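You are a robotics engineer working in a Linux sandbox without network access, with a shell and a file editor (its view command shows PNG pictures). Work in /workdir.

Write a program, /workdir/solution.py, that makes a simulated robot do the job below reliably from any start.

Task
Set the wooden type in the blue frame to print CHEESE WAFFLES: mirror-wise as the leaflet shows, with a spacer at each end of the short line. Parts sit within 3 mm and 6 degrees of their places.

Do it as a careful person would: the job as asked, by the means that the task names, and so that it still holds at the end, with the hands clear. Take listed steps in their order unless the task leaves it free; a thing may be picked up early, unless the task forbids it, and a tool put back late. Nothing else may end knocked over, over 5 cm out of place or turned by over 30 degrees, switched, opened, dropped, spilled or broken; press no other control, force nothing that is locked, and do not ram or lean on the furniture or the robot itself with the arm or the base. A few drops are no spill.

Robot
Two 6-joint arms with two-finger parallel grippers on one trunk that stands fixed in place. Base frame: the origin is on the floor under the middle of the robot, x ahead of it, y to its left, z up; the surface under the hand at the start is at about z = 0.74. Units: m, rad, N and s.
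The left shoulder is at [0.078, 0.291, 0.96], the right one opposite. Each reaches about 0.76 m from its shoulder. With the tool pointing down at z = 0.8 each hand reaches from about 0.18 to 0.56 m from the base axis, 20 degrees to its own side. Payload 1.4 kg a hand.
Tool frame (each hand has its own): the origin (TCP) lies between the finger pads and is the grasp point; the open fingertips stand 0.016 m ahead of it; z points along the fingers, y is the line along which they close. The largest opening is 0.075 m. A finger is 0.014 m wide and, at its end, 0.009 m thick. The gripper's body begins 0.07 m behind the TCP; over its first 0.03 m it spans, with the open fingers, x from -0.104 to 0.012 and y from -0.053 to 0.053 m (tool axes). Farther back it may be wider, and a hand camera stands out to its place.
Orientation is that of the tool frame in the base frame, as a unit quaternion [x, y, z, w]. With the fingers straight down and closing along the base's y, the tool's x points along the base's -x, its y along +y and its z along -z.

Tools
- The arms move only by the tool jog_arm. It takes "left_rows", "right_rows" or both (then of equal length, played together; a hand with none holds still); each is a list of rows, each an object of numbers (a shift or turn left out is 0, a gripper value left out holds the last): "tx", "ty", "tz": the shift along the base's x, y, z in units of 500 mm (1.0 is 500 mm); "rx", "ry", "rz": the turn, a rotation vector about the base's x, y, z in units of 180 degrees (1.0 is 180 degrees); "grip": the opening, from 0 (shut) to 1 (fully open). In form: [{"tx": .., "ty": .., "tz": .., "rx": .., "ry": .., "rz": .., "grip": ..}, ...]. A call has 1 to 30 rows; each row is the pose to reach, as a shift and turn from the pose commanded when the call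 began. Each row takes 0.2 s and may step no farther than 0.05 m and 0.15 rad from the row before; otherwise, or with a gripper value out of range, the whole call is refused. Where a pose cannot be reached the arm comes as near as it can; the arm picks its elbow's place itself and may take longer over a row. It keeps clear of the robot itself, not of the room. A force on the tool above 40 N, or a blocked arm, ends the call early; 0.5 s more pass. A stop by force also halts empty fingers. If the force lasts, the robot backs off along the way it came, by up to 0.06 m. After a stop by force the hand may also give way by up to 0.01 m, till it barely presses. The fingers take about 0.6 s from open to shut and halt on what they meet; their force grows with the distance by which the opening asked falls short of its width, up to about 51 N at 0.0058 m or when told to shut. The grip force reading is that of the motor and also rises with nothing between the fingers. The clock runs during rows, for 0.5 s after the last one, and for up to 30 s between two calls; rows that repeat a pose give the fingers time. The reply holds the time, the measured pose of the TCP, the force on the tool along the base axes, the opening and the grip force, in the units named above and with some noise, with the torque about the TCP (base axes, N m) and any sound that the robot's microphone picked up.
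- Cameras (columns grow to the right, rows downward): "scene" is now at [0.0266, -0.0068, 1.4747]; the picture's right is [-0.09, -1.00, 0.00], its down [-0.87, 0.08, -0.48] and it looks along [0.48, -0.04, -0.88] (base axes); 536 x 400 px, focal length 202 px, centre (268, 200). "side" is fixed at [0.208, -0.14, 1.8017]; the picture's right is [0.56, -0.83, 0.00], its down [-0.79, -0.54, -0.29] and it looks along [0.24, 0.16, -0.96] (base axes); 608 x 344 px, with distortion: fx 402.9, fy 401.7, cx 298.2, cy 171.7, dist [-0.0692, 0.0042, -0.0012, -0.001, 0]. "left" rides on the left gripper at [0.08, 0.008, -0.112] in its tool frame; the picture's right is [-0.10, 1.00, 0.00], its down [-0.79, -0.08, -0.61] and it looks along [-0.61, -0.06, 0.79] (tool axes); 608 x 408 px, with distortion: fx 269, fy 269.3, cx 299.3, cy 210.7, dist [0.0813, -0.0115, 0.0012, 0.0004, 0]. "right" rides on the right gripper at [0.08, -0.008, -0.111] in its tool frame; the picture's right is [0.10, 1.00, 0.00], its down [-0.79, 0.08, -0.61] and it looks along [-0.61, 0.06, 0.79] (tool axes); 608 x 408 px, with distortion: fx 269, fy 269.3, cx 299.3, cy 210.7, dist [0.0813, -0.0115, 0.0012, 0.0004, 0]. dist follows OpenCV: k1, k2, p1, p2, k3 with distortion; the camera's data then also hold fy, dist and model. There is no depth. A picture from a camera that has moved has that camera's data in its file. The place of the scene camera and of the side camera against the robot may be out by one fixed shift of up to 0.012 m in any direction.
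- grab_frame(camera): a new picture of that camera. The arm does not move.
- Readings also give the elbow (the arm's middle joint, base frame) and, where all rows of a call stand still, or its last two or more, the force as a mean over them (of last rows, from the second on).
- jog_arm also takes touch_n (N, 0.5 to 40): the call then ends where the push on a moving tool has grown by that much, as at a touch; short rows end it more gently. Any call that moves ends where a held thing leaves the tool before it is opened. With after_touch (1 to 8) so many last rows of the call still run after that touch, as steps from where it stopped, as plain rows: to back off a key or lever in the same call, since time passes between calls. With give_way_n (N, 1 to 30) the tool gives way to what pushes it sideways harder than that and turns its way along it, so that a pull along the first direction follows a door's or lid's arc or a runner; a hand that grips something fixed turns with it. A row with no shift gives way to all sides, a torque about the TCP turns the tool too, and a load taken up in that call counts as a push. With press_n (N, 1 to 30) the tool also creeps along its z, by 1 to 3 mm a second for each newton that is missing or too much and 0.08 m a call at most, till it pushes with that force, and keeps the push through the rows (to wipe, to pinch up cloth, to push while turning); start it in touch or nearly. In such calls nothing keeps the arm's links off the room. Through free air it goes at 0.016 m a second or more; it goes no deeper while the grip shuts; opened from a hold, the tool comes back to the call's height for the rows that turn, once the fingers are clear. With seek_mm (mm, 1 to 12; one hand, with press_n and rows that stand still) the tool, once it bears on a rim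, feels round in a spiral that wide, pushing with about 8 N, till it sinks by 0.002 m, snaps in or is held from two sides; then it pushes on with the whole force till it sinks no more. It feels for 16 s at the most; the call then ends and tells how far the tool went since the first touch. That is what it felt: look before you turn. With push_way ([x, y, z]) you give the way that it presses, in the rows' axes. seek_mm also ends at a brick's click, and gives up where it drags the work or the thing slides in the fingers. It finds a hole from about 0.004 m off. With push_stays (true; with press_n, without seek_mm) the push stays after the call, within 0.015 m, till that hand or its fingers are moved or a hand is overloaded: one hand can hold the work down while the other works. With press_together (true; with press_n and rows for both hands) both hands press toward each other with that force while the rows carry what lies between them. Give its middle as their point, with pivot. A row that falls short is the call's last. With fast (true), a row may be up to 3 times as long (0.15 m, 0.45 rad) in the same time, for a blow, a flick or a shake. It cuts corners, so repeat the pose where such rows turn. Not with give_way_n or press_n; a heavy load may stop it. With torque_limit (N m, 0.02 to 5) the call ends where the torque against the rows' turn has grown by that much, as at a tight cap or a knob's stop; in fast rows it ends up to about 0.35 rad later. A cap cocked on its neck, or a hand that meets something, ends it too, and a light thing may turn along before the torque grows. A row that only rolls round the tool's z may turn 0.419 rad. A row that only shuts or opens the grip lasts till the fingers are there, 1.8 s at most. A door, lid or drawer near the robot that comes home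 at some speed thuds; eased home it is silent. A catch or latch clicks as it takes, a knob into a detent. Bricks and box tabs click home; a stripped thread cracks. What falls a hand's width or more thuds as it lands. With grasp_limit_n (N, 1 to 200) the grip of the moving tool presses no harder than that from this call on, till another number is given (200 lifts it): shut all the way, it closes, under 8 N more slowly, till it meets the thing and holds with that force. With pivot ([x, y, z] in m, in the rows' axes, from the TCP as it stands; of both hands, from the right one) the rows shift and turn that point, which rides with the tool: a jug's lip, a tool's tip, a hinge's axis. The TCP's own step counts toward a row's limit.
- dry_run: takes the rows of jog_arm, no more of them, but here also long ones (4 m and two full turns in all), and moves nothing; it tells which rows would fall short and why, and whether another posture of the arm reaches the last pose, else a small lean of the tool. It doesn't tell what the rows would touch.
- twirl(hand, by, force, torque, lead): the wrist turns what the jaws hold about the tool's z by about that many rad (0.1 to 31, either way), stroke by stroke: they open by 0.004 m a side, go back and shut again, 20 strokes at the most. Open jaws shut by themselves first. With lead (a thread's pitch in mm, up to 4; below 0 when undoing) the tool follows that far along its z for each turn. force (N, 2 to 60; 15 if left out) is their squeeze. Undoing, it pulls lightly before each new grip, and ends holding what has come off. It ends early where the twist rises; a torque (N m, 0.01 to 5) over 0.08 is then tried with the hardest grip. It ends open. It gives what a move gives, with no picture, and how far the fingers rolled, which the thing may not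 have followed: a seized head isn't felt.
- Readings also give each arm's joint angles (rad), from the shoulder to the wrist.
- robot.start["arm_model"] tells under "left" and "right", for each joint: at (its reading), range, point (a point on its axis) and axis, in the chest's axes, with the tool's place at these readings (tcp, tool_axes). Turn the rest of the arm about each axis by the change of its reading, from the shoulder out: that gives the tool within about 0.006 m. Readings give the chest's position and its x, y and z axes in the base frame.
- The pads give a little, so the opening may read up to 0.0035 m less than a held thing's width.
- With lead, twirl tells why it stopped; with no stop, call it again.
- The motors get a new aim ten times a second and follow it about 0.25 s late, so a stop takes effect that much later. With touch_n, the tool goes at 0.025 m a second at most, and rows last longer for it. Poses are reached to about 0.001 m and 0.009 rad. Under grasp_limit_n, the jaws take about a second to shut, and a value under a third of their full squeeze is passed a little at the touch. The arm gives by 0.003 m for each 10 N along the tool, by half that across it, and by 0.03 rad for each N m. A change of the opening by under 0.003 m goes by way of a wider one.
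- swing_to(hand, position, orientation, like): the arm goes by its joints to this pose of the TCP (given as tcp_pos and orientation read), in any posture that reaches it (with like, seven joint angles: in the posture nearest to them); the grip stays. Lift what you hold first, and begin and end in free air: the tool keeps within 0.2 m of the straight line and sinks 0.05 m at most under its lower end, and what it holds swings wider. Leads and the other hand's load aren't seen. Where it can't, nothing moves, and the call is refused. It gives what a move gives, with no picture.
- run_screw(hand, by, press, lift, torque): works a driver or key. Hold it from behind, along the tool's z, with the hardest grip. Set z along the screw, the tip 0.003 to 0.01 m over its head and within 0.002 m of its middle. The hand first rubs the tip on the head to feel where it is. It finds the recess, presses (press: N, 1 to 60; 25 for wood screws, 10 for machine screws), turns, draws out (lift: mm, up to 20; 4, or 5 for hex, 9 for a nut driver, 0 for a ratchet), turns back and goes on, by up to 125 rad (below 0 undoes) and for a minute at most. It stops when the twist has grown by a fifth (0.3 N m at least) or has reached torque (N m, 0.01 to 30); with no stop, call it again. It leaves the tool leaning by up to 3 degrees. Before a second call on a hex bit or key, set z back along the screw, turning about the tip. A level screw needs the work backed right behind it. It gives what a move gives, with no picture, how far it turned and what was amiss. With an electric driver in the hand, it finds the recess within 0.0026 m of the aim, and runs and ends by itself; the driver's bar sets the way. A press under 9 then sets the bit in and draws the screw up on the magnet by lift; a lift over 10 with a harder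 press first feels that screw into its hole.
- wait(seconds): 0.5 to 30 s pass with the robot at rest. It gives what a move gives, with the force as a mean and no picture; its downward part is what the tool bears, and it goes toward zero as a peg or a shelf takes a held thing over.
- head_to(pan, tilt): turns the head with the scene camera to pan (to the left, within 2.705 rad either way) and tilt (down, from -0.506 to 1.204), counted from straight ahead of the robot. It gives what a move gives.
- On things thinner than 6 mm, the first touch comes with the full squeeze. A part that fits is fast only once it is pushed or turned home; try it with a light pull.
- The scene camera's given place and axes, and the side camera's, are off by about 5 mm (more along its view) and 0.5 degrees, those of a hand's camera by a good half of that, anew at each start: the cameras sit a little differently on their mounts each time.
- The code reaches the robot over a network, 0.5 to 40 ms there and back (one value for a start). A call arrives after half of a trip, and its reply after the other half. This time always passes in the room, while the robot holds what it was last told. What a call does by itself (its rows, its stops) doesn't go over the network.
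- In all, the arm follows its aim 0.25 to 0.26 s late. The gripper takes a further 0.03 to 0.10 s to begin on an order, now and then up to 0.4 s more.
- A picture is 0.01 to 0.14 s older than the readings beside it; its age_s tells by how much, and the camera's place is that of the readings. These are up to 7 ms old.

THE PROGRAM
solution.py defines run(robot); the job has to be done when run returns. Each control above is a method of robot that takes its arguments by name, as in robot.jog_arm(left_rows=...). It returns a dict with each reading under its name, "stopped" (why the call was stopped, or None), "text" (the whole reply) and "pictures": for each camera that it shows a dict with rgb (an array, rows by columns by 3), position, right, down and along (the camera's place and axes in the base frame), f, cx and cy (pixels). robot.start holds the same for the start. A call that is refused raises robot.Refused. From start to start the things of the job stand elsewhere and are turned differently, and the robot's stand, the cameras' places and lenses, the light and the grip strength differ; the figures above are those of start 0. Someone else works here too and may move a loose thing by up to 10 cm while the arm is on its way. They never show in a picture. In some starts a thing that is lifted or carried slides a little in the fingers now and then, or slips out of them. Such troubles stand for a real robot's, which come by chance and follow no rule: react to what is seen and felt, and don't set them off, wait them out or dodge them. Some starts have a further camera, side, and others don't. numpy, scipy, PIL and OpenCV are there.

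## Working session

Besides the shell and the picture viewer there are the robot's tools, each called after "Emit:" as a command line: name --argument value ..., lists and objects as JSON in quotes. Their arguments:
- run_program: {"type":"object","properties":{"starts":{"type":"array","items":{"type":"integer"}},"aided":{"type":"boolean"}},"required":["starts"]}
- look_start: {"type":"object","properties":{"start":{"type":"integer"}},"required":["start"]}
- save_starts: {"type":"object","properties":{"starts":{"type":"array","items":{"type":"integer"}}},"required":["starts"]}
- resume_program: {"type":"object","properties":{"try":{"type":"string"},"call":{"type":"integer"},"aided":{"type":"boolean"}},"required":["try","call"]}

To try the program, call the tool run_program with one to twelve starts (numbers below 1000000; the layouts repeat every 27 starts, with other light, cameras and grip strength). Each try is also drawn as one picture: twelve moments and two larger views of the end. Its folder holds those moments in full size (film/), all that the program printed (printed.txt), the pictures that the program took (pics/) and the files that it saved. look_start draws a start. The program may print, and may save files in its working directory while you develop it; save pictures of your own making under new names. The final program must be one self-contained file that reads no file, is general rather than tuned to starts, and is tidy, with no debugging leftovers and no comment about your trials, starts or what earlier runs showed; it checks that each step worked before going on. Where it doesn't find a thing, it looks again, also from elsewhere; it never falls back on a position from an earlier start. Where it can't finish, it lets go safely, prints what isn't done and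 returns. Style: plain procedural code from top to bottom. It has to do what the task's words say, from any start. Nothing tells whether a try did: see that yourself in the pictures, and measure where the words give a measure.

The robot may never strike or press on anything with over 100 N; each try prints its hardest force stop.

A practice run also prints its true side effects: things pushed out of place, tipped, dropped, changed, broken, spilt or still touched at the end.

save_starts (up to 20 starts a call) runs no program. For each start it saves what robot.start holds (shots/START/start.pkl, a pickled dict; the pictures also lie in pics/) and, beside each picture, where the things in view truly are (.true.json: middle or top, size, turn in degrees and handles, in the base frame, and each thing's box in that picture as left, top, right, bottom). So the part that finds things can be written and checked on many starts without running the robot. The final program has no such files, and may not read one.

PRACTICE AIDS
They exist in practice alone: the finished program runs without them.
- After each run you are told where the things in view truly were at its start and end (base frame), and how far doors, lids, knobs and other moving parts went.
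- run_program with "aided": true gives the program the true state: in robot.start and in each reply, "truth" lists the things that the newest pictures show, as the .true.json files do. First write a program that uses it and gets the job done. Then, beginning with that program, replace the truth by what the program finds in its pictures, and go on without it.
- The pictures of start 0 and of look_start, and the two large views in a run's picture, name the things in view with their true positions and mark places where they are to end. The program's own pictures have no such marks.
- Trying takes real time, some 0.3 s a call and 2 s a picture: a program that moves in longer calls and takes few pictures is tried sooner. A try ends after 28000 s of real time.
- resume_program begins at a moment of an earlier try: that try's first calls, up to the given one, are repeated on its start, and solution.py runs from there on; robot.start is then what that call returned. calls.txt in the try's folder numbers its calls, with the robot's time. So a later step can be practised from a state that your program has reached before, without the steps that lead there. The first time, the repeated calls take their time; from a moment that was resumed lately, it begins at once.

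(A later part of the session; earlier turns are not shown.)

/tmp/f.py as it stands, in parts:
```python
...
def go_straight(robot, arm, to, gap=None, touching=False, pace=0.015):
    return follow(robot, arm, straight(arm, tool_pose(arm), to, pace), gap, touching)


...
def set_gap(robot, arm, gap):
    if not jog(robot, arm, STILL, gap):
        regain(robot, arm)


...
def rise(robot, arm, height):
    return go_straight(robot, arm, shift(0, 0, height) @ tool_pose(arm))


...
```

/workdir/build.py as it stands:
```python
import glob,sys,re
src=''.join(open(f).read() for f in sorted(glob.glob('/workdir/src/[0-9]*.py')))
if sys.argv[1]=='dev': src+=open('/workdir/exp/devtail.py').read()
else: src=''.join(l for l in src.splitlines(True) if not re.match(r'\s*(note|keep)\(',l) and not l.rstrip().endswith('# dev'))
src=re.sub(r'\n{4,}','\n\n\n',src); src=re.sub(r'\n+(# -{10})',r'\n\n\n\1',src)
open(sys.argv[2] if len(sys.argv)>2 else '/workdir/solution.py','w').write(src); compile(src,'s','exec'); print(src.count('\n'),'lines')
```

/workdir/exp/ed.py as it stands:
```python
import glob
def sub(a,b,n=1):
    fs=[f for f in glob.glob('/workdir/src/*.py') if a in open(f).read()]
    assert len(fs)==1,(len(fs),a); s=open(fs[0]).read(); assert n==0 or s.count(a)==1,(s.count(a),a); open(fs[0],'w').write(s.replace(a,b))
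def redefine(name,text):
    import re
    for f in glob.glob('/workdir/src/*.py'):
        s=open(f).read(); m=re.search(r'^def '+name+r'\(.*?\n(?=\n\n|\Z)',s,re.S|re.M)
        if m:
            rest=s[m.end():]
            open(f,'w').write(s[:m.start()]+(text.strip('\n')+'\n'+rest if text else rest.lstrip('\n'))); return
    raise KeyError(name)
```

```bash
cd /workdir; diff src_032/80_handle.py src/80_handle.py; cat src/30_room.py; cat src/75_plan.py
```

```text
99,100c99,100
<     over = shift(0, 0, 0.017) @ tool
<     if not (go_straight(robot, arm, over, opening, pace=0.012) and settle(robot, arm, over, 0.003, 2)):
---
>     over = shift(0, 0, 0.018 + abs(tool[2, 1]) * opening / 2) @ tool
>     if not (go_straight(robot, arm, over, opening, pace=0.012) and settle(robot, arm, over, 0.003, 3)):
184a185,207
> def press_down(robot, arm, tool):
>     """Lowers a held part on to what it is to stand on, pressing harder while the tool stays above its pose."""
>     aim = tool_pose(arm)
>     for force in (2, 4, 6):
>         start, aim = aim, pushing(arm, tool, (0, 0, -force))
>         if not follow(robot, arm, through(arm, [start, aim], 0.008), touching=True):
>             return False
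>         note("   pressed", force, (step(tool, tool_pose(arm)) * 1e3).round(1))
>         if too_high(arm, tool) < 0.002:
>             break
>     return True
> 
> 
> def let_go(robot, arm, gap):
>     """Opens the fingers on a part that is down. Where the relaxed arm lifts it again, it is held down instead."""
>     down = tool_pose(arm)
>     if not (relax(robot, arm) and (too_high(arm, down) < 0.003 or press_down(robot, arm, down))):
>         return False
>     note("  let go", (step(down, tool_pose(arm)) * 1e3).round(1))
>     set_gap(robot, arm, gap)
>     return True
> 
> 
188c211
<     for _ in range(4):
---
>     for last in (False, False, False, False, True):
191,196c214
<         if go(robot, job, arm, shift(0, 0, CARRY - pose[2, 3]) @ tool) and holding(arm):
<             notice(job, hide(look(robot, job, arm), place["kind"], tool_pose(arm) @ held), pose[:2, 3])
<             if all(apart(part["pose"], pose) > 0.04 or part["doubt"] > 1 for part in job["parts"]):
<                 break
<         else:
<             job["failed"].append((arm["side"], tool))
---
>         there = go(robot, job, arm, shift(0, 0, CARRY - pose[2, 3]) @ tool)
199,205c217,227
<     go_straight(robot, arm, shift(0, 0, -0.002) @ tool, touching=True, pace=0.01)
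<     note("  put", (step(tool, tool_pose(arm)) * 1e3).round(1), pose[:3, 3])
<     job["parts"].append(dict(kind=place["kind"], pose=levelled(tool_pose(arm) @ held, pose[2, 3]), score=1, doubt=0))
<     relax(robot, arm)
<     set_gap(robot, arm, grip["opening"])
<     rise(robot, arm, 0.05)
<     return True
---
>         notice(job, hide(look(robot, job, arm), place["kind"], tool_pose(arm) @ held), pose[:2, 3])
>         free = all(apart(part["pose"], pose) > 0.04 or part["doubt"] > 1 for part in job["parts"])
>         if (there and free or last) and press_down(robot, arm, tool):
>             note("  put", (step(tool, tool_pose(arm)) * 1e3).round(1), pose[:3, 3])
>             stands = levelled(tool_pose(arm) @ held, pose[2, 3])
>             if let_go(robot, arm, widest_opening(job, grip, pose, None)):
>                 job["parts"].append(dict(kind=place["kind"], pose=stands, score=1, doubt=0))
>                 rise(robot, arm, 0.05)
>                 return True
>         job["failed"].append((arm["side"], tool))
>     return False
330,331c352
<         if entered and relax(robot, arm):
<             set_gap(robot, arm, BLOCK[1] + SPARE_GAP)
---
>         if entered and let_go(robot, arm, BLOCK[1] + SPARE_GAP):

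# ---------------------------------------------------------------- keeping clear

# Balls (x, y, z, radius) in the tool frame that enclose the camera, the gripper's body and the wrist.
HAND_BALLS = np.array(
    [(0.085, y, -0.122, 0.028) for y in (-0.012, 0.012)] + [(0.04, 0, -0.13, 0.03)]
    + [(x, y, -0.087, 0.02) for x in (-0.087, -0.046, -0.005) for y in (-0.045, 0, 0.045)]
    + [(-0.044, 0, z, 0.042) for z in (-0.13, -0.18, -0.24)] + [(-0.03, 0, -0.045, 0.025)])


def ball_centres(poses):
    return HAND_BALLS[:, :3] @ np.swapaxes(poses[..., :3, :3], -1, -2) + poses[..., None, :3, 3]


def plate_gap(poses):
    """How far the hand and its fingers stay from the plate that carries the arms."""
    x, y, z = np.moveaxis(ball_centres(poses), -1, 0)
    gaps = np.maximum.reduce([x - np.interp(np.abs(y), (0.15, 0.25), (0.18, 0.155)), np.abs(y) - 0.42, z - 0.91])
    fingers = np.maximum(poses[..., 0, 3] - 0.2, np.abs(poses[..., 2, 3] - 0.87) - 0.07)
    return np.minimum((gaps - HAND_BALLS[:, 3] - 0.012 * (HAND_BALLS[:, 3] > 0.04)).min(-1), fingers)


def held_off(poses):
    """Raised poses of the tool, moved out from the plate where they are close to it."""
    poses = np.array(poses)
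    poses[..., 0, 3] = np.maximum(poses[..., 0, 3], 0.235)
    return poses


def clearance(job, arm, poses):
    """The least distance of the hand, at each of these poses, from what stands in the room. The robot keeps
    clear of itself by its motors' readings, so the plate also counts as seen from those."""
    at, q = ball_centres(poses), inverse(arm["side"], poses)
    x, y, z = np.moveaxis(at, -1, 0)
    behind, along, _ = np.moveaxis(apply(inv(job["leaflet"]), at), -1, 0)
    leaflet = np.maximum.reduce([0.34 * (z - TABLE) - 0.94 * behind, np.abs(along) - LEAFLET_HALF - 0.02,
                                 z - TABLE - 0.32])
    other_hand = np.maximum.reduce([x - 0.24, y * arm["side"] + 0.22, 1.03 - z])
    roller = np.maximum(job["left"] - y, z - TABLE - 0.08)
    gaps = [z - TRAY - 0.005, y - job["wall"], leaflet, other_hand, roller, job["left"] + 0.14 - y]
    low = z.min() < RIM + 0.06
    for pose, reach in standing(job) if low else ():
        gaps.append(np.maximum(np.hypot(x - pose[0, 3], y - pose[1, 3]) - reach, z - RIM - 0.013))
    plate = np.minimum(plate_gap(poses) + 0.006, plate_gap(forward(arm["side"], q - bias(arm, q))))
    return np.minimum((np.minimum.reduce(gaps) - HAND_BALLS[:, 3]).min(-1), plate)


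def standing(job):
    """What stands on the table, as upright cylinders."""
    halves = [(job["frame"] @ shift(x, 0, 0), 0.075) for x in (-0.045, 0.045)]
    return halves + [(part["pose"], 0.02) for part in job["parts"]]


def allowed(job, arm, poses, margin=0.006, room=0.05):
    q = inverse(arm["side"], poses)
    return (joint_room(arm, q) > room) & (clearance(job, arm, poses) > margin)


def sweep(arm, start, to):
    """A joint-space path that is raised wherever the tool would dip under its two ends."""
    side = arm["side"]
    first, last = forward(side, start), forward(side, to)
    rows = int(max(np.linalg.norm(step(last, first)[:3]) / 0.04, np.abs(to - start).max() / 0.16)) + 3
    path = []
    for share in eased(rows):
        q = start + (to - start) * share
        dip = min(first[2, 3], last[2, 3]) - forward(side, q)[2, 3]
        raised = inverse(side, shift(0, 0, max(dip, 0)) @ forward(side, q))
        path.append(raised if joint_room(arm, raised) > 0.02 else q)
    return path


def route(job, arm, to):
    """The most direct path through free air to these link angles."""
    start, routes = links(arm), []
    middle = (start + to) / 2
    drawn_in = [np.r_[q[0], -0.05, 1.6, 1.35, 0, q[5]] for q in (start, middle, to)]
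    for stops in ([], drawn_in[1:2], drawn_in[::2]):
        ends = [start] + stops + [to]
        path = [q for a, b in zip(ends, ends[1:]) for q in sweep(arm, a, b)]
        poses = forward(arm["side"], [start] + path)
        gaps = clearance(job, arm, poses)
        worst = min(gaps.min() - min(gaps[0], gaps[-1], 0.015),
                    poses[:, 2, 3].min() - min(poses[0, 2, 3], poses[-1, 2, 3]))
        routes.append((min(worst + 0.005, 0), -len(routes), path))
    return max(routes)[2]


def go(robot, job, arm, pose, gap=None):
    """Takes a hand through free air to a pose; the other arm is parked first."""
    park(robot, job, arm["other"])
    return follow(robot, arm, route(job, arm, inverse(arm["side"], pose)), gap)


def park(robot, job, arm):
    for _ in range(3):
        if not arm["parked"]:
            arm["parked"] = follow(robot, arm, route(job, arm, PARKED + bias(arm, PARKED)))
    arm["parked"] = True


# ---------------------------------------------------------------- planning

GRIP_HEIGHT, CARRY, SPARE_GAP, SQUEEZE = 0.013, RIM + 0.035, 0.013, 40
LEAN, ASIDE = 0.28, 0.012
# Points (x, z in the tool frame) along a finger's lower outline, which widens in steps toward its root.
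UNDERSIDE = ((0.007, TIP), (0, TIP), (-0.007, TIP), (-0.02, 0.004), (-0.033, 0.004), (-0.05, -0.014))
PAD = np.concatenate([np.linspace(FINGER[i], FINGER[j], 40) * (1, 0, 1) for i, j in ((2, 1), (3, 5))])


def make_places():
    """Each part's place in the frame, in the order of setting, packed against the right end of its slot."""
    places = []
    for text, y in LINES:
        edge = SLOT_HALF[0]
        for index, kind in enumerate(text):
            width = SHAPES[kind]["size"][0]
            places.append(dict(kind=kind, pose=shift(edge - width / 2, y, -SLOT_DEPTH), line=text, index=index,
                               last=index == len(text) - 1, filled=False,
                               name=f"{'spacer' if kind == '_' else kind} (place {index + 1} of {text.strip('_')})"))
            edge -= width
    return places


def make_grip(kind, quarter, pitch, yaw=0.0, roll=0.0, short=0.0, beside=False):
    """A way to hold a part: the tool's pose in the part's axes, the width held, and how awkward it is.
    With a neighbour beside its place, the fingers are drawn away from the part's right face; at the
    end of the arm's reach they stop short of its middle."""
    size, axis, flat = SHAPES[kind]["size"], 1 - quarter % 2, pitch < -0.6
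    facing = turn(2, quarter * np.pi / 2 + yaw)
    tool = facing @ pointing_down(0, pitch, roll)
    closing = np.abs(tool[:3, 1])
    skew, opening = np.arctan2(closing[1 - axis], closing[axis]), closing @ (*size[:2], 0.012) + SPARE_GAP
    lowest, highest = 0.005 + closing[2] * (opening / 2 + 0.003), size[2] - 0.007 - closing[2] * size[axis] / 2
    height = np.median([lowest, highest, GRIP_HEIGHT - max(0.004 * flat, 0.001 * (kind == "_"))])
    pad = apply(tool, PAD)
    lift = height - pad[:, 2].min()
    pad = pad[pad[:, 2] + lift < BLOCK[2] + 0.001]
    middle = (pad.min(0) + pad.max(0)) / 2 + short * facing[:3, 0]
    shy = max(pad[:, 0].max() - middle[0] + 0.0018 - size[0] / 2, 0) * beside
    tool = shift(-middle[0] - shy, -middle[1], lift) @ tool
    hover = shift(0, 0, 0.05 if flat else 0.055 + 0.03 * max(-pitch - 0.3, 0)) @ tool @ shift(0, 0, -0.015 * flat)
    narrow_face = size[1 - axis] < 0.015
    cost = (abs(pitch) * (0.7 if pitch < 0 else 1) + 2 * skew + 4 * skew**2 + (3.5 + 4 * narrow_face) * abs(roll)
            + 60 * shy + 300 * max(lowest - highest, 0) + short * (100 + 600 * skew) + 0.1 * (quarter % 2))
    return dict(tool=tool, hover=hover, width=size[axis], axis=axis, flat=flat, opening=opening, cost=cost)


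@functools.lru_cache(None)
def fetching_grips(kind):
    """The grips with which a part can be taken from an awkward place to a better one."""
    yaws = np.arange(-4, 5) * 0.175
    stances = list(itertools.product(range(4), (0.3, 0, -0.2, -0.4, -0.55, -0.68, -0.78, -0.86, -0.93), yaws,
                                     (0, -0.16, 0.16, -0.32, 0.32)))
    stances += itertools.product(range(4), (-0.86, -0.93), yaws, (0,), (0.005, 0.01, 0.015))
    return [make_grip(kind, *stance) for stance in stances]


def squared(held, axis):
    """A part's pose in the tool's axes once the pads have turned it square to them and centred it."""
    across = held[:3, axis] * np.sign(held[1, axis])
    spin = np.cross(across, (0, 1, 0)) / np.sinc(np.arccos(min(across[1], 1)) / np.pi)
    centre = apply(held, (0, 0, GRIP_HEIGHT + 0.004))
    return shift(*centre * (1, 0, 1)) @ twist(np.r_[0, 0, 0, spin]) @ shift(*-centre) @ held


def strain(job, arm, poses):
    """What it costs to bring the tool to poses: infinite out of reach, and rising near the joints' limits,
    with a stretched elbow, near obstacles, and where an attempt has failed."""
    q, cost = inverse(arm["side"], poses), np.full(poses.shape[:-2], np.inf)
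    room = joint_room(arm, q)
    reached = room > 0.03
    if reached.any():
        gap = clearance(job, arm, poses[reached])
        cost[reached] = (3 * np.maximum(0.25 - room[reached], 0)
                         + np.interp(q[reached][:, 2], (0.5, 0.75, 1), (3, 0.5, 0))
                         + np.interp(gap, (-0.012, 0, 0.012), (4, 0.7, 0), left=np.inf))
    for side, pose in job["failed"]:
        near = np.linalg.norm(poses[..., :3, 3] - pose[:3, 3], axis=-1) < 0.025
        alike = (poses[..., :3, :3] * pose[:3, :3]).sum((-1, -2)) > 1 + 2 * np.cos(0.25)
        cost += near * (0.15 + (0.2 + 0.5 * alike) * (side == arm["side"]))
    return cost


def undersides(poses, opening):
    """Points on the undersides of both fingers, for each pose of the tool."""
    outline = [(x, side * (opening / 2 + y), z) for side in (-1, 1) for y in (0, 0.009) for x, z in UNDERSIDE]
    return np.array(outline) @ np.swapaxes(poses[..., :3, :3], -1, -2) + poses[..., None, :3, 3]


def crowding(job, poses, opening, own):
    """What it costs to lower the open fingers near other parts, the frame, the leaflet or a tray's wall."""
    points = undersides(poses, opening)
    boxes = [(job["frame"], FRAME_HALF, RIM), (job["leaflet"] @ shift(0.08, 0, 0), (0.07, LEAFLET_HALF), RIM + 0.2)]
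    boxes += [(part["pose"], np.array(SHAPES[part["kind"]]["size"][:2]) / 2, part["pose"][2, 3] + BLOCK[2])
              for part in job["parts"] if part is not own]
    gaps = [np.maximum(outside(pose, half, points), points[..., 2] - top) for pose, half, top in boxes]
    gaps += [np.maximum(np.abs(outside(*tray, points) + 0.002) - 0.007, points[..., 2] - TRAY_WALL)
             for tray in job["trays"]]
    return 250 * np.maximum(0.004 - np.min(gaps, (0, -1)), 0)


def grip_cost(job, arm, grip, poses, own):
    """What it costs to pick up or put down a part that stands at these poses."""
    tools = poses @ grip["tool"]
    cost = np.maximum(strain(job, arm, tools), strain(job, arm, held_off(poses @ grip["hover"])))
    if np.isfinite(cost).any():
        cost[np.isfinite(cost)] += crowding(job, tools[np.isfinite(cost)], grip["opening"], own)
    return cost


def leaning(frame, place, wall, x, y, z, lean):
    """A part's pose over its place, leaning toward one wall of the slot. Its lowest edge lies x from
    its place along the slot, y beyond that wall and z above the rim."""
    return (frame @ place["pose"] @ shift(x, wall * (SLOT_HALF[1] + y), SLOT_DEPTH + z)
            @ turn(0, -wall * lean) @ shift(0, -wall * BLOCK[1] / 2, 0))


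def entry_cost(job, arm, place, tool):
    """What it costs to set a part that is held in this way, and the wall toward which it had better lean."""
    costs = [(strain(job, arm, np.array([leaning(job["frame"], place, wall, 0, 0, z, lean) @ tool for z, lean in
                                         ((0.035, LEAN), (-0.004, LEAN), (-0.007, 0), (0.01, 0))])).max(), wall)
             for wall in (1, -1)]
    return min(costs)


def setting_grips(job, place):
    """The arms and grips with which a part can be set in a place, each with its cost. Fingers whose wide
    side dips over the neighbour may graze it."""
    ways = []
    for arm, quarter, pitch in itertools.product(job["arms"], (0, 2), (-0.42, -0.28, -0.14, 0, 0.15, 0.3)):
        grip = make_grip(place["kind"], quarter, pitch, beside=place["index"] > 0)
        x, _, z = apply(grip["tool"], np.insert(UNDERSIDE[4], 1, 0))
        grazing = place["index"] > 0 and x > 0 and z < BLOCK[2] + 0.002
        ways.append((grip["cost"] + 1.5 * (entry_cost(job, arm, place, grip["tool"])[0] + grazing), arm, grip))
    return [way for way in ways if np.isfinite(way[0])]


def ways_round(kind):
    return (0, np.pi) if kind in EITHER_WAY else (0,)


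def free_spots(job, own):
    """Level places on the table or in a tray, well away from rims and from everything that stands there."""
    spots = job["frame"][:3, 3] + plane(np.arange(-0.07, 0.15, 0.015), np.arange(-0.36, 0.36, 0.015), 0).reshape(-1, 3)
    margins = [outside(job["frame"], FRAME_HALF, spots) - 0.005, -apply(inv(job["leaflet"]), spots)[:, 0] - 0.02]
    margins += [np.abs(outside(*tray, spots)) - 0.008 for tray in job["trays"]]
    margins += [np.linalg.norm(spots[:, :2] - part["pose"][:2, 3], axis=1) - 0.024
                for part in job["parts"] if part is not own]
    margin = np.min(margins, 0)
    spots = [(*spot[:2], floor_under(job, spot)) for spot in spots[margin > 0.022]]
    return spots, 40 * np.maximum(0.036 - margin[margin > 0.022], 0)


def stopovers(job, place, own):
    """Poses on free spots, each with the cost of taking a part from there to its place."""
    spots, tightness = free_spots(job, own)
    yaws = np.radians(np.arange(0, 360, 15))
    poses = np.array([level(*spot, yaw) for spot in spots for yaw in yaws]).reshape(-1, 4, 4)
    onward = np.full(len(poses), np.inf)
    for (cost, arm, grip), yaw in itertools.product(sorted(setting_grips(job, place), key=lambda way: way[0])[:5],
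                                                    ways_round(place["kind"])):
        onward = np.minimum(onward, cost + grip_cost(job, arm, grip, poses @ turn(2, yaw), own))
    return poses, onward + np.repeat(tightness, len(yaws))


def carrying(held, gap):
    """The grip in which a part is being held."""
    return dict(tool=inv(held), hover=shift(0, 0, 0.05) @ inv(held), opening=gap + SPARE_GAP)


def best_stopover(job, arm, grip, own, origin, poses, onward):
    """The best pose in which to put down a part that is held in this way, and its cost. Where none can be
    reached, it is the pose from which the part came."""
    poses, onward = np.r_[[origin], poses], np.r_[30, np.minimum(onward, 20)]
    cost = grip_cost(job, arm, grip, poses, own) + onward + np.linalg.norm((poses - origin)[:, :3, 3], axis=1)
    return cost.min(), poses[cost.argmin()]


def fetching_plans(job, place, part):
    """Ways to take a part to a stopover, from which a new grip gets it to its place."""
    grips, plans = fetching_grips(place["kind"]), []
    poses, onward = stopovers(job, place, part)
    tools = part["pose"] @ np.array([grip["tool"] for grip in grips])
    for arm in job["arms"]:
        least = strain(job, arm, tools) + [grip["cost"] for grip in grips]
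        costs = {i: grips[i]["cost"] + grip_cost(job, arm, grips[i], part["pose"][None], part)[0]
                 for i in np.argsort(least)[:60] if np.isfinite(least[i])}
        for i in sorted(costs, key=costs.get)[:4]:
            carried = carrying(squared(inv(grips[i]["tool"]), grips[i]["axis"]), grips[i]["width"])
            rest = best_stopover(job, arm, carried, part, part["pose"], poses, onward)[0]
            plans.append(dict(cost=0.8 + costs[i] + rest,
                              arm=arm, grip=grips[i], part=part, pose=part["pose"], direct=False))
    return plans


def choose(job, place):
    """The cheapest way to get a fitting part to a place: at once, or by a stopover and a new grip."""
    def total(plan):
        return plan["cost"] + plan["part"]["doubt"]

    parts, plans = [part for part in job["parts"] if part["kind"] == place["kind"]], []
    for (cost, arm, grip), part, yaw in itertools.product(setting_grips(job, place), parts, ways_round(place["kind"])):
        pose = part["pose"] @ turn(2, yaw)
        plans.append(dict(cost=cost + grip_cost(job, arm, grip, pose[None], part)[0],
                          arm=arm, grip=grip, part=part, pose=pose, direct=True))
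    for part in sorted(parts, key=lambda part: part["doubt"]):
        if min(map(total, plans), default=np.inf) > 1 + part["doubt"]:
            plans += fetching_plans(job, place, part)
    return min([plan for plan in plans if np.isfinite(plan["cost"])], key=total, default=None)
```

```bash
cd /workdir; PYTHONPATH=exp python3 - <<'E'
from ed import *
sub('''        job["failed"].append((arm["side"], tool))
    return False


# ---------------------------------------------------------------- setting''','''        job["failed"].append((arm["side"], tool))
    go_straight(robot, arm, tool, touching=True, pace=0.01)
    set_gap(robot, arm, grip["opening"])
    rise(robot, arm, 0.05)
    return False


# ---------------------------------------------------------------- setting''')
E
python3 build.py final /tmp/f.py && python3 exp/lint.py /tmp/f.py; python3 build.py dev; python3 -c "import ast;ast.parse(open('solution.py').read())"; cp -r src src_036
python3 -c "
for l in (5,16,18,21,2,25,15,10,12): print(l, [702+l+27*k for k in range(6)])"; cat exp/evs.sh
```

```text
1730 lines
unused top []
unused keys []
long []
no doc ['turn', 'blend', 'look']
1801 lines
5 [707, 734, 761, 788, 815, 842]
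16 [718, 745, 772, 799, 826, 853]
18 [720, 747, 774, 801, 828, 855]
21 [723, 750, 777, 804, 831, 858]
2 [704, 731, 758, 785, 812, 839]
25 [727, 754, 781, 808, 835, 862]
15 [717, 744, 771, 798, 825, 852]
10 [712, 739, 766, 793, 820, 847]
12 [714, 741, 768, 795, 822, 849]
#!/bin/bash
for r in /workdir/runs/$1_*; do echo "$(basename $r): $(grep -E 'BADGRIP|NOT IN|TROUBLE|DROPPED|TAKE OUT|tamped|not seen|blocked|STOPPED|REFUSED|SHORT|frame None' $r/notes.txt | sed -E 's/^\[([0-9]+) [0-9]+s\] +/\1:/; s/\[.*//; s/\(row.*//' | tr '\n' ';' | cut -c1-420)"; done
```

Emit:
run_program --starts '[707,734,761,718,745,720,723,704,727,717,712,714]'

```text
start 707: the program ran to its end; ended at 1036 s after 587 calls; force stops 0; side effects: none; picture: runs/036_start707/film.png
truly, at the start (base frame, m): type frame middle [0.317, 0.001, 0.751], turned -55.0 degrees; letter c block middle [0.497, -0.07, 0.752], turned 66.0 degrees; letter h block middle [0.505, -0.156, 0.752], turned 1.0 degrees; letter e block middle [0.494, 0.088, 0.752], turned -8.0 degrees; letter e block middle [0.217, -0.256, 0.752], turned -97.0 degrees; letter s block middle [0.314, -0.261, 0.757], turned -168.0 degrees; letter e block middle [0.469, 0.029, 0.752], turned -174.0 degrees; letter w block middle [0.212, 0.205, 0.752], turned 10.0 degrees; letter a block middle [0.477, 0.216, 0.752], turned 85.0 degrees; letter f block middle [0.401, -0.262, 0.757], turned -142.0 degrees; letter f block middle [0.356, 0.389, 0.752], turned -66.0 degrees; letter l block middle [0.353, -0.175, 0.757], turned -68.0 degrees; letter e block middle [0.248, 0.364, 0.752], turned 157.0 degrees; letter s block middle [0.523, -0.289, 0.752], turned -152.0 degrees; metal spacer middle [0.279, -0.19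, 0.755], turned 35.0 degrees; metal spacer middle [0.512, 0.361, 0.75], turned 129.0 degrees
truly, at the end (base frame, m): type frame middle [0.317, 0.001, 0.751], turned -55.0 degrees; letter c block middle [0.371, -0.03, 0.764], turned -55.0 degrees; letter h block middle [0.358, -0.012, 0.764], turned -56.0 degrees; letter e block middle [0.346, 0.006, 0.764], turned -56.0 degrees; letter e block middle [0.27, 0.021, 0.764], turned -55.0 degrees; letter s block middle [0.321, 0.043, 0.764], turned -56.0 degrees; letter e block middle [0.333, 0.024, 0.764], turned -56.0 degrees; letter w block middle [0.333, -0.069, 0.764], turned -55.0 degrees; letter a block middle [0.321, -0.051, 0.764], turned -55.0 degrees; letter f block middle [0.295, -0.015, 0.764], turned -55.0 degrees; letter f block middle [0.308, -0.033, 0.764], turned -55.0 degrees; letter l block middle [0.283, 0.003, 0.764], turned -55.0 degrees; letter e block middle [0.308, 0.061, 0.764], turned -56.0 degrees; letter s block middle [0.258, 0.039, 0.764], turned -55.0 degrees; metal spacer middle [0.299, 0.074, 0.762], turned 124.0 degrees; metal spacer middle [0.38, -0.044, 0.762], turned 125.0 degrees
Both lines are set.

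start 734: the program ran to its end; ended at 1013 s after 570 calls; force stops 0; side effects: none; picture: runs/036_start734/film.png
truly, at the start (base frame, m): type frame middle [0.317, 0.001, 0.751], turned -55.0 degrees; letter c block middle [0.497, -0.07, 0.752], turned 66.0 degrees; letter h block middle [0.505, -0.156, 0.752], turned 1.0 degrees; letter e block middle [0.494, 0.088, 0.752], turned -8.0 degrees; letter e block middle [0.217, -0.256, 0.752], turned -97.0 degrees; letter s block middle [0.314, -0.261, 0.757], turned -168.0 degrees; letter e block middle [0.469, 0.028, 0.752], turned -174.0 degrees; letter w block middle [0.212, 0.205, 0.752], turned 10.0 degrees; letter a block middle [0.477, 0.216, 0.752], turned 85.0 degrees; letter f block middle [0.401, -0.262, 0.757], turned -142.0 degrees; letter f block middle [0.357, 0.388, 0.752], turned -66.0 degrees; letter l block middle [0.353, -0.175, 0.757], turned -68.0 degrees; letter e block middle [0.248, 0.364, 0.752], turned 157.0 degrees; letter s block middle [0.523, -0.289, 0.752], turned -152.0 degrees; metal spacer middle [0.279, -0.19, 0.755], turned 35.0 degrees; metal spacer middle [0.512, 0.36, 0.75], turned 129.0 degrees
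truly, at the end (base frame, m): type frame middle [0.317, 0.001, 0.751], turned -55.0 degrees; letter c block middle [0.371, -0.03, 0.764], turned -55.0 degrees; letter h block middle [0.359, -0.012, 0.764], turned -55.0 degrees; letter e block middle [0.346, 0.006, 0.764], turned -55.0 degrees; letter e block middle [0.271, 0.021, 0.764], turned -55.0 degrees; letter s block middle [0.321, 0.042, 0.764], turned -55.0 degrees; letter e block middle [0.333, 0.024, 0.764], turned -55.0 degrees; letter w block middle [0.333, -0.07, 0.764], turned -55.0 degrees; letter a block middle [0.321, -0.051, 0.764], turned -55.0 degrees; letter f block middle [0.296, -0.015, 0.764], turned -55.0 degrees; letter f block middle [0.308, -0.033, 0.764], turned -55.0 degrees; letter l block middle [0.283, 0.003, 0.764], turned -55.0 degrees; letter e block middle [0.309, 0.061, 0.764], turned -55.0 degrees; letter s block middle [0.258, 0.039, 0.764], turned -55.0 degrees; metal spacer middle [0.299, 0.074, 0.762], turned 124.0 degrees; metal spacer middle [0.381, -0.044, 0.762], turned 125.0 degrees
Both lines are set.

start 761: the program ran to its end; ended at 969 s after 554 calls; force stops 0; side effects: none; picture: runs/036_start761/film.png
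truly, at the start (base frame, m): type frame middle [0.317, 0.001, 0.751], turned -55.0 degrees; letter c block middle [0.497, -0.07, 0.752], turned 66.0 degrees; letter h block middle [0.505, -0.156, 0.752], turned 1.0 degrees; letter e block middle [0.494, 0.088, 0.752], turned -8.0 degrees; letter e block middle [0.217, -0.256, 0.752], turned -97.0 degrees; letter s block middle [0.314, -0.261, 0.757], turned -168.0 degrees; letter e block middle [0.469, 0.028, 0.752], turned -174.0 degrees; letter w block middle [0.212, 0.205, 0.752], turned 10.0 degrees; letter a block middle [0.477, 0.216, 0.752], turned 85.0 degrees; letter f block middle [0.401, -0.262, 0.757], turned -142.0 degrees; letter f block middle [0.357, 0.388, 0.752], turned -66.0 degrees; letter l block middle [0.353, -0.175, 0.757], turned -68.0 degrees; letter e block middle [0.248, 0.364, 0.752], turned 157.0 degrees; letter s block middle [0.523, -0.289, 0.752], turned -152.0 degrees; metal spacer middle [0.279, -0.19, 0.755], turned 35.0 degrees; metal spacer middle [0.512, 0.36, 0.75], turned 129.0 degrees
truly, at the end (base frame, m): type frame middle [0.317, 0.001, 0.751], turned -55.0 degrees; letter c block middle [0.371, -0.03, 0.764], turned -56.0 degrees; letter h block middle [0.358, -0.012, 0.764], turned -56.0 degrees; letter e block middle [0.346, 0.006, 0.764], turned -56.0 degrees; letter e block middle [0.271, 0.021, 0.764], turned -55.0 degrees; letter s block middle [0.321, 0.042, 0.764], turned -56.0 degrees; letter e block middle [0.333, 0.024, 0.764], turned -56.0 degrees; letter w block middle [0.333, -0.07, 0.764], turned -55.0 degrees; letter a block middle [0.321, -0.051, 0.764], turned -55.0 degrees; letter f block middle [0.296, -0.015, 0.764], turned -55.0 degrees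; letter f block middle [0.308, -0.033, 0.764], turned -55.0 degrees; letter l block middle [0.283, 0.003, 0.764], turned -55.0 degrees; letter e block middle [0.308, 0.061, 0.764], turned -56.0 degrees; letter s block middle [0.258, 0.039, 0.764], turned -55.0 degrees; metal spacer middle [0.299, 0.074, 0.762], turned -56.0 degrees; metal spacer middle [0.38, -0.044, 0.762], turned 124.0 degrees
Both lines are set.

start 718: the program ran to its end; ended at 960 s after 536 calls; force stops 0; side effects: none; picture: runs/036_start718/film.png
truly, at the start (base frame, m): type frame middle [0.322, -0.088, 0.751], turned 30.0 degrees; letter c block middle [0.288, -0.224, 0.752], turned 93.0 degrees; letter h block middle [0.367, -0.284, 0.757], turned -7.0 degrees; letter e block middle [0.311, 0.139, 0.757], turned -130.0 degrees; letter e block middle [0.223, -0.405, 0.752], turned -44.0 degrees; letter s block middle [0.492, -0.214, 0.752], turned 172.0 degrees; letter e block middle [0.331, 0.303, 0.752], turned -45.0 degrees; letter w block middle [0.533, 0.204, 0.752], turned -115.0 degrees; letter a block middle [0.464, -0.042, 0.752], turned 95.0 degrees; letter f block middle [0.413, -0.474, 0.752], turned 154.0 degrees; letter f block middle [0.509, 0.067, 0.752], turned 176.0 degrees; letter l block middle [0.298, -0.496, 0.752], turned -98.0 degrees; letter e block middle [0.487, -0.137, 0.752], turned 14.0 degrees; letter s block middle [0.321, -0.384, 0.757], turned 112.0 degrees; metal spacer middle [0.224, -0.309, 0.75], turned -73.0 degrees; metal spacer middle [0.508, 0.138, 0.75], turned 125.0 degrees
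truly, at the end (base frame, m): type frame middle [0.322, -0.088, 0.751], turned 30.0 degrees; letter c block middle [0.287, -0.14, 0.764], turned -150.0 degrees; letter h block middle [0.306, -0.128, 0.764], turned 30.0 degrees; letter e block middle [0.344, -0.106, 0.764], turned -150.0 degrees; letter e block middle [0.346, -0.043, 0.764], turned -150.0 degrees; letter s block middle [0.364, -0.031, 0.764], turned -150.0 degrees; letter e block middle [0.325, -0.117, 0.764], turned -150.0 degrees; letter w block middle [0.25, -0.098, 0.764], turned -150.0 degrees; letter a block middle [0.269, -0.087, 0.764], turned -150.0 degrees; letter f block middle [0.288, -0.076, 0.764], turned -150.0 degrees; letter f block middle [0.308, -0.065, 0.764], turned -150.0 degrees; letter l block middle [0.326, -0.054, 0.764], turned -150.0 degrees; letter e block middle [0.382, -0.084, 0.764], turned -150.0 degrees; letter s block middle [0.363, -0.095, 0.764], turned -150.0 degrees; metal spacer middle [0.396, -0.076, 0.762], turned 30.0 degrees; metal spacer middle [0.273, -0.148, 0.762], turned -150.0 degrees
Both lines are set.

start 745: the program ran to its end; ended at 979 s after 540 calls; force stops 0; side effects: none; picture: runs/036_start745/film.png
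truly, at the start (base frame, m): type frame middle [0.322, -0.088, 0.751], turned 30.0 degrees; letter c block middle [0.288, -0.224, 0.752], turned 93.0 degrees; letter h block middle [0.367, -0.285, 0.757], turned -7.0 degrees; letter e block middle [0.311, 0.139, 0.757], turned -130.0 degrees; letter e block middle [0.223, -0.405, 0.752], turned -44.0 degrees; letter s block middle [0.492, -0.214, 0.752], turned 172.0 degrees; letter e block middle [0.331, 0.303, 0.752], turned -45.0 degrees; letter w block middle [0.533, 0.204, 0.752], turned -115.0 degrees; letter a block middle [0.464, -0.042, 0.752], turned 95.0 degrees; letter f block middle [0.413, -0.475, 0.752], turned 154.0 degrees; letter f block middle [0.509, 0.067, 0.752], turned 176.0 degrees; letter l block middle [0.298, -0.496, 0.752], turned -98.0 degrees; letter e block middle [0.486, -0.138, 0.752], turned 14.0 degrees; letter s block middle [0.321, -0.384, 0.757], turned 112.0 degrees; metal spacer middle [0.224, -0.309, 0.75], turned -73.0 degrees; metal spacer middle [0.508, 0.138, 0.75], turned 125.0 degrees
truly, at the end (base frame, m): type frame middle [0.322, -0.088, 0.751], turned 30.0 degrees; letter c block middle [0.287, -0.14, 0.764], turned -150.0 degrees; letter h block middle [0.306, -0.128, 0.764], turned 30.0 degrees; letter e block middle [0.344, -0.107, 0.764], turned -150.0 degrees; letter e block middle [0.345, -0.043, 0.764], turned -149.0 degrees; letter s block middle [0.364, -0.032, 0.764], turned -149.0 degrees; letter e block middle [0.325, -0.118, 0.764], turned -150.0 degrees; letter w block middle [0.25, -0.098, 0.764], turned -150.0 degrees; letter a block middle [0.269, -0.087, 0.764], turned -150.0 degrees; letter f block middle [0.288, -0.076, 0.764], turned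 -150.0 degrees; letter f block middle [0.307, -0.065, 0.764], turned -150.0 degrees; letter l block middle [0.326, -0.054, 0.764], turned -150.0 degrees; letter e block middle [0.382, -0.084, 0.764], turned -150.0 degrees; letter s block middle [0.363, -0.095, 0.764], turned -150.0 degrees; metal spacer middle [0.397, -0.076, 0.762], turned 30.0 degrees; metal spacer middle [0.273, -0.148, 0.762], turned -150.0 degrees
Both lines are set.

start 720: the program ran to its end; ended at 988 s after 557 calls; force stops 0; side effects: none; picture: runs/036_start720/film.png
truly, at the start (base frame, m): type frame middle [0.338, 0.05, 0.751], turned -90.0 degrees; letter c block middle [0.437, 0.014, 0.752], turned 161.0 degrees; letter h block middle [0.273, -0.349, 0.752], turned -28.0 degrees; letter e block middle [0.504, 0.137, 0.752], turned 60.0 degrees; letter e block middle [0.442, 0.122, 0.752], turned 162.0 degrees; letter s block middle [0.496, -0.083, 0.752], turned -154.0 degrees; letter e block middle [0.343, 0.23, 0.757], turned -23.0 degrees; letter w block middle [0.533, 0.215, 0.752], turned -76.0 degrees; letter a block middle [0.245, 0.099, 0.752], turned -94.0 degrees; letter f block middle [0.238, -0.003, 0.752], turned 178.0 degrees; letter f block middle [0.38, 0.28, 0.757], turned 136.0 degrees; letter l block middle [0.492, -0.146, 0.752], turned -104.0 degrees; letter e block middle [0.308, 0.174, 0.752], turned 70.0 degrees; letter s block middle [0.355, -0.357, 0.752], turned 16.0 degrees; metal spacer middle [0.215, -0.124, 0.75], turned 64.0 degrees; metal spacer middle [0.367, 0.421, 0.75], turned -175.0 degrees
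truly, at the end (base frame, m): type frame middle [0.338, 0.05, 0.751], turned -90.0 degrees; letter c block middle [0.365, -0.006, 0.764], turned -90.0 degrees; letter h block middle [0.365, 0.016, 0.764], turned 90.0 degrees; letter e block middle [0.365, 0.06, 0.764], turned -90.0 degrees; letter e block middle [0.311, 0.093, 0.764], turned -90.0 degrees; letter s block middle [0.311, 0.115, 0.764], turned -90.0 degrees; letter e block middle [0.365, 0.038, 0.764], turned -90.0 degrees; letter w block middle [0.311, -0.017, 0.764], turned -90.0 degrees; letter a block middle [0.311, 0.005, 0.764], turned -90.0 degrees; letter f block middle [0.311, 0.049, 0.764], turned -90.0 degrees; letter f block middle [0.311, 0.027, 0.764], turned -90.0 degrees; letter l block middle [0.311, 0.071, 0.764], turned -90.0 degrees; letter e block middle [0.365, 0.104, 0.764], turned -90.0 degrees; letter s block middle [0.365, 0.082, 0.764], turned 90.0 degrees; metal spacer middle [0.365, 0.12, 0.762], turned -90.0 degrees; metal spacer middle [0.365, -0.023, 0.762], turned 90.0 degrees
Both lines are set.

start 723: the program ran to its end; ended at 949 s after 553 calls; force stops 0; side effects: none; picture: runs/036_start723/film.png
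truly, at the start (base frame, m): type frame middle [0.399, -0.106, 0.751], turned -91.0 degrees; letter c block middle [0.494, 0.005, 0.752], turned 0.0 degrees; letter h block middle [0.574, -0.327, 0.752], turned 157.0 degrees; letter e block middle [0.524, -0.147, 0.752], turned -10.0 degrees; letter e block middle [0.276, -0.088, 0.752], turned -147.0 degrees; letter s block middle [0.523, -0.34, 0.752], turned 177.0 degrees; letter e block middle [0.302, 0.015, 0.752], turned -120.0 degrees; letter w block middle [0.297, 0.295, 0.752], turned -119.0 degrees; letter a block middle [0.33, 0.1, 0.757], turned -1.0 degrees; letter f block middle [0.31, -0.491, 0.752], turned 21.0 degrees; letter f block middle [0.286, 0.242, 0.752], turned -52.0 degrees; letter l block middle [0.442, -0.481, 0.752], turned 73.0 degrees; letter e block middle [0.561, 0.066, 0.752], turned 81.0 degrees; letter s block middle [0.54, -0.217, 0.752], turned 149.0 degrees; metal spacer middle [0.29, -0.132, 0.75], turned -64.0 degrees; metal spacer middle [0.487, 0.284, 0.75], turned -135.0 degrees
truly, at the end (base frame, m): type frame middle [0.399, -0.106, 0.751], turned -91.0 degrees; letter c block middle [0.425, -0.163, 0.764], turned -91.0 degrees; letter h block middle [0.425, -0.141, 0.764], turned -91.0 degrees; letter e block middle [0.427, -0.053, 0.764], turned -90.0 degrees; letter e block middle [0.426, -0.097, 0.764], turned -90.0 degrees; letter s block middle [0.373, -0.04, 0.764], turned -92.0 degrees; letter e block middle [0.426, -0.119, 0.764], turned -90.0 degrees; letter w block middle [0.37, -0.173, 0.764], turned -91.0 degrees; letter a block middle [0.371, -0.151, 0.764], turned -91.0 degrees; letter f block middle [0.371, -0.107, 0.764], turned -91.0 degrees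; letter f block middle [0.371, -0.129, 0.764], turned -91.0 degrees; letter l block middle [0.372, -0.085, 0.764], turned -91.0 degrees; letter e block middle [0.372, -0.063, 0.764], turned -91.0 degrees; letter s block middle [0.426, -0.075, 0.764], turned -90.0 degrees; metal spacer middle [0.424, -0.179, 0.762], turned 89.0 degrees; metal spacer middle [0.427, -0.036, 0.762], turned 90.0 degrees
Both lines are set.

start 704: the program ran to its end; ended at 1042 s after 577 calls; force stops 0; side effects: none; picture: runs/036_start704/film.png
truly, at the start (base frame, m): type frame middle [0.329, -0.045, 0.751], turned -92.0 degrees; letter c block middle [0.317, -0.439, 0.752], turned -30.0 degrees; letter h block middle [0.441, -0.046, 0.752], turned -69.0 degrees; letter e block middle [0.279, 0.361, 0.752], turned -118.0 degrees; letter e block middle [0.427, -0.313, 0.757], turned 128.0 degrees; letter s block middle [0.226, -0.19, 0.752], turned -37.0 degrees; letter e block middle [0.491, 0.228, 0.752], turned 173.0 degrees; letter w block middle [0.319, 0.169, 0.757], turned -35.0 degrees; letter a block middle [0.484, 0.056, 0.752], turned -154.0 degrees; letter f block middle [0.254, -0.459, 0.752], turned -21.0 degrees; letter f block middle [0.221, -0.039, 0.752], turned 123.0 degrees; letter l block middle [0.434, -0.135, 0.752], turned -127.0 degrees; letter e block middle [0.49, 0.142, 0.752], turned 29.0 degrees; letter s block middle [0.219, -0.257, 0.752], turned -43.0 degrees; metal spacer middle [0.244, -0.137, 0.75], turned 15.0 degrees; metal spacer middle [0.339, 0.332, 0.75], turned -89.0 degrees
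truly, at the end (base frame, m): type frame middle [0.329, -0.045, 0.751], turned -92.0 degrees; letter c block middle [0.355, -0.102, 0.764], turned -92.0 degrees; letter h block middle [0.355, -0.08, 0.764], turned 88.0 degrees; letter e block middle [0.304, -0.001, 0.764], turned -92.0 degrees; letter e block middle [0.357, -0.036, 0.764], turned -92.0 degrees; letter s block middle [0.305, 0.021, 0.764], turned -92.0 degrees; letter e block middle [0.358, 0.008, 0.764], turned -92.0 degrees; letter w block middle [0.3, -0.111, 0.764], turned -92.0 degrees; letter a block middle [0.301, -0.089, 0.764], turned -92.0 degrees; letter f block middle [0.302, -0.067, 0.764], turned -92.0 degrees; letter f block middle [0.303, -0.045, 0.764], turned -92.0 degrees; letter l block middle [0.303, -0.023, 0.764], turned -92.0 degrees; letter e block middle [0.356, -0.058, 0.764], turned -92.0 degrees; letter s block middle [0.357, -0.014, 0.764], turned -92.0 degrees; metal spacer middle [0.359, 0.025, 0.762], turned 88.0 degrees; metal spacer middle [0.354, -0.118, 0.762], turned 88.0 degrees
Both lines are set.

start 727: the program ran to its end; ended at 1150 s after 638 calls; force stops 0; side effects: none; picture: runs/036_start727/film.png
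truly, at the start (base frame, m): type frame middle [0.338, -0.15, 0.751], turned -90.0 degrees; letter c block middle [0.59, -0.366, 0.752], turned -114.0 degrees; letter h block middle [0.219, -0.227, 0.752], turned 169.0 degrees; letter e block middle [0.519, 0.15, 0.752], turned -179.0 degrees; letter e block middle [0.36, -0.383, 0.757], turned -145.0 degrees; letter s block middle [0.274, -0.273, 0.752], turned -75.0 degrees; letter e block middle [0.524, 0.094, 0.752], turned 113.0 degrees; letter w block middle [0.305, 0.259, 0.752], turned 46.0 degrees; letter a block middle [0.454, -0.091, 0.752], turned -31.0 degrees; letter f block middle [0.577, -0.418, 0.752], turned 166.0 degrees; letter f block middle [0.444, -0.234, 0.752], turned -135.0 degrees; letter l block middle [0.22, -0.082, 0.752], turned -155.0 degrees; letter e block middle [0.238, -0.033, 0.752], turned -74.0 degrees; letter s block middle [0.496, -0.261, 0.752], turned -79.0 degrees; metal spacer middle [0.228, -0.273, 0.75], turned -39.0 degrees; metal spacer middle [0.52, 0.044, 0.75], turned 142.0 degrees
truly, at the end (base frame, m): type frame middle [0.338, -0.15, 0.751], turned -90.0 degrees; letter c block middle [0.365, -0.206, 0.764], turned -90.0 degrees; letter h block middle [0.365, -0.184, 0.764], turned -90.0 degrees; letter e block middle [0.365, -0.14, 0.764], turned -90.0 degrees; letter e block middle [0.365, -0.162, 0.764], turned -90.0 degrees; letter s block middle [0.311, -0.085, 0.764], turned 90.0 degrees; letter e block middle [0.365, -0.096, 0.764], turned -90.0 degrees; letter w block middle [0.311, -0.217, 0.764], turned -90.0 degrees; letter a block middle [0.311, -0.195, 0.764], turned -90.0 degrees; letter f block middle [0.311, -0.151, 0.764], turned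 -90.0 degrees; letter f block middle [0.311, -0.173, 0.764], turned -90.0 degrees; letter l block middle [0.311, -0.129, 0.764], turned -90.0 degrees; letter e block middle [0.311, -0.107, 0.764], turned -90.0 degrees; letter s block middle [0.365, -0.118, 0.764], turned 90.0 degrees; metal spacer middle [0.365, -0.08, 0.762], turned -91.0 degrees; metal spacer middle [0.365, -0.223, 0.762], turned -90.0 degrees
Both lines are set.

start 717: the program ran to its end; ended at 1113 s after 621 calls; force stops 0; side effects: none; picture: runs/036_start717/film.png
truly, at the start (base frame, m): type frame middle [0.51, -0.112, 0.751], turned -93.0 degrees; letter c block middle [0.48, -0.244, 0.752], turned 20.0 degrees; letter h block middle [0.586, -0.255, 0.752], turned -39.0 degrees; letter e block middle [0.451, 0.137, 0.757], turned -177.0 degrees; letter e block middle [0.461, -0.317, 0.757], turned 32.0 degrees; letter s block middle [0.662, -0.081, 0.752], turned -45.0 degrees; letter e block middle [0.669, -0.16, 0.752], turned 169.0 degrees; letter w block middle [0.491, 0.083, 0.757], turned -66.0 degrees; letter a block middle [0.436, 0.053, 0.757], turned 4.0 degrees; letter f block middle [0.609, -0.158, 0.752], turned -93.0 degrees; letter f block middle [0.376, -0.044, 0.752], turned -154.0 degrees; letter l block middle [0.45, -0.39, 0.757], turned 114.0 degrees; letter e block middle [0.45, 0.227, 0.752], turned 61.0 degrees; letter s block middle [0.708, -0.484, 0.752], turned 176.0 degrees; metal spacer middle [0.403, -0.243, 0.75], turned -107.0 degrees; metal spacer middle [0.55, 0.24, 0.75], turned -83.0 degrees
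truly, at the end (base frame, m): type frame middle [0.51, -0.112, 0.751], turned -93.0 degrees; letter c block middle [0.535, -0.169, 0.764], turned -93.0 degrees; letter h block middle [0.536, -0.147, 0.764], turned 87.0 degrees; letter e block middle [0.538, -0.104, 0.764], turned -93.0 degrees; letter e block middle [0.537, -0.125, 0.764], turned -93.0 degrees; letter s block middle [0.539, -0.082, 0.764], turned -93.0 degrees; letter e block middle [0.486, -0.068, 0.764], turned -93.0 degrees; letter w block middle [0.48, -0.178, 0.764], turned -93.0 degrees; letter a block middle [0.481, -0.156, 0.764], turned -93.0 degrees; letter f block middle [0.484, -0.112, 0.764], turned -93.0 degrees; letter f block middle [0.483, -0.134, 0.764], turned -93.0 degrees; letter l block middle [0.485, -0.09, 0.764], turned -93.0 degrees; letter e block middle [0.54, -0.06, 0.764], turned -93.0 degrees; letter s block middle [0.487, -0.046, 0.764], turned -93.0 degrees; metal spacer middle [0.534, -0.186, 0.762], turned -93.0 degrees; metal spacer middle [0.541, -0.043, 0.762], turned -92.0 degrees
Both lines are set.

start 712: the program ran to its end; ended at 1064 s after 600 calls; force stops 0; side effects: none; picture: runs/036_start712/film.png
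truly, at the start (base frame, m): type frame middle [0.447, -0.089, 0.751], turned -97.0 degrees; letter c block middle [0.59, -0.493, 0.752], turned 120.0 degrees; letter h block middle [0.359, -0.466, 0.752], turned 157.0 degrees; letter e block middle [0.549, -0.181, 0.752], turned -177.0 degrees; letter e block middle [0.559, -0.028, 0.752], turned 169.0 degrees; letter s block middle [0.445, -0.373, 0.757], turned 143.0 degrees; letter e block middle [0.407, 0.274, 0.752], turned 160.0 degrees; letter w block middle [0.702, 0.023, 0.752], turned 117.0 degrees; letter a block middle [0.622, 0.098, 0.752], turned -68.0 degrees; letter f block middle [0.591, -0.251, 0.752], turned -30.0 degrees; letter f block middle [0.34, 0.011, 0.752], turned 149.0 degrees; letter l block middle [0.434, -0.285, 0.757], turned 134.0 degrees; letter e block middle [0.416, 0.147, 0.757], turned -163.0 degrees; letter s block middle [0.586, -0.101, 0.752], turned 114.0 degrees; metal spacer middle [0.331, -0.153, 0.75], turned 77.0 degrees; metal spacer middle [0.469, 0.133, 0.755], turned -5.0 degrees
truly, at the end (base frame, m): type frame middle [0.447, -0.089, 0.751], turned -97.0 degrees; letter c block middle [0.467, -0.148, 0.764], turned -97.0 degrees; letter h block middle [0.47, -0.126, 0.764], turned -97.0 degrees; letter e block middle [0.473, -0.104, 0.764], turned -97.0 degrees; letter e block middle [0.426, -0.043, 0.764], turned -97.0 degrees; letter s block middle [0.478, -0.06, 0.764], turned -97.0 degrees; letter e block middle [0.481, -0.038, 0.764], turned -97.0 degrees; letter w block middle [0.412, -0.152, 0.764], turned -97.0 degrees; letter a block middle [0.415, -0.13, 0.764], turned -97.0 degrees; letter f block middle [0.418, -0.108, 0.764], turned -97.0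 degrees; letter f block middle [0.42, -0.087, 0.764], turned -97.0 degrees; letter l block middle [0.423, -0.065, 0.764], turned -97.0 degrees; letter e block middle [0.475, -0.082, 0.764], turned -97.0 degrees; letter s block middle [0.428, -0.021, 0.764], turned 83.0 degrees; metal spacer middle [0.465, -0.164, 0.762], turned 83.0 degrees; metal spacer middle [0.482, -0.022, 0.762], turned -96.0 degrees
Both lines are set.

start 714: the program ran to its end; ended at 1169 s after 630 calls; force stops 0; side effects: none; picture: runs/036_start714/film.png
truly, at the start (base frame, m): type frame middle [0.505, 0.029, 0.751], turned -102.0 degrees; letter c block middle [0.666, -0.355, 0.752], turned -58.0 degrees; letter h block middle [0.503, -0.2, 0.757], turned -158.0 degrees; letter e block middle [0.369, 0.236, 0.752], turned -26.0 degrees; letter e block middle [0.618, -0.004, 0.752], turned 164.0 degrees; letter s block middle [0.533, -0.279, 0.757], turned 164.0 degrees; letter e block middle [0.438, 0.234, 0.757], turned -69.0 degrees; letter w block middle [0.383, -0.001, 0.752], turned 99.0 degrees; letter a block middle [0.647, 0.064, 0.752], turned -143.0 degrees; letter f block middle [0.634, -0.213, 0.752], turned -149.0 degrees; letter f block middle [0.382, 0.097, 0.752], turned 5.0 degrees; letter l block middle [0.501, -0.404, 0.752], turned -74.0 degrees; letter e block middle [0.618, -0.069, 0.752], turned 127.0 degrees; letter s block middle [0.526, -0.113, 0.752], turned 89.0 degrees; metal spacer middle [0.445, -0.213, 0.755], turned -127.0 degrees; metal spacer middle [0.562, 0.223, 0.755], turned 22.0 degrees
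truly, at the end (base frame, m): type frame middle [0.505, 0.029, 0.751], turned -102.0 degrees; letter c block middle [0.52, -0.031, 0.764], turned -102.0 degrees; letter h block middle [0.525, -0.01, 0.764], turned -101.0 degrees; letter e block middle [0.533, 0.034, 0.764], turned -101.0 degrees; letter e block middle [0.543, 0.077, 0.764], turned -101.0 degrees; letter s block middle [0.538, 0.055, 0.764], turned 79.0 degrees; letter e block middle [0.529, 0.012, 0.764], turned -101.0 degrees; letter w block middle [0.465, -0.031, 0.764], turned -102.0 degrees; letter a block middle [0.469, -0.009, 0.764], turned -102.0 degrees; letter f block middle [0.478, 0.034, 0.764], turned -102.0 degrees; letter f block middle [0.474, 0.012, 0.764], turned -102.0 degrees; letter l block middle [0.483, 0.055, 0.764], turned -102.0 degrees; letter e block middle [0.487, 0.077, 0.764], turned -102.0 degrees; letter s block middle [0.491, 0.099, 0.764], turned 78.0 degrees; metal spacer middle [0.517, -0.047, 0.762], turned -102.0 degrees; metal spacer middle [0.545, 0.094, 0.762], turned -100.0 degrees
Both lines are set.
```

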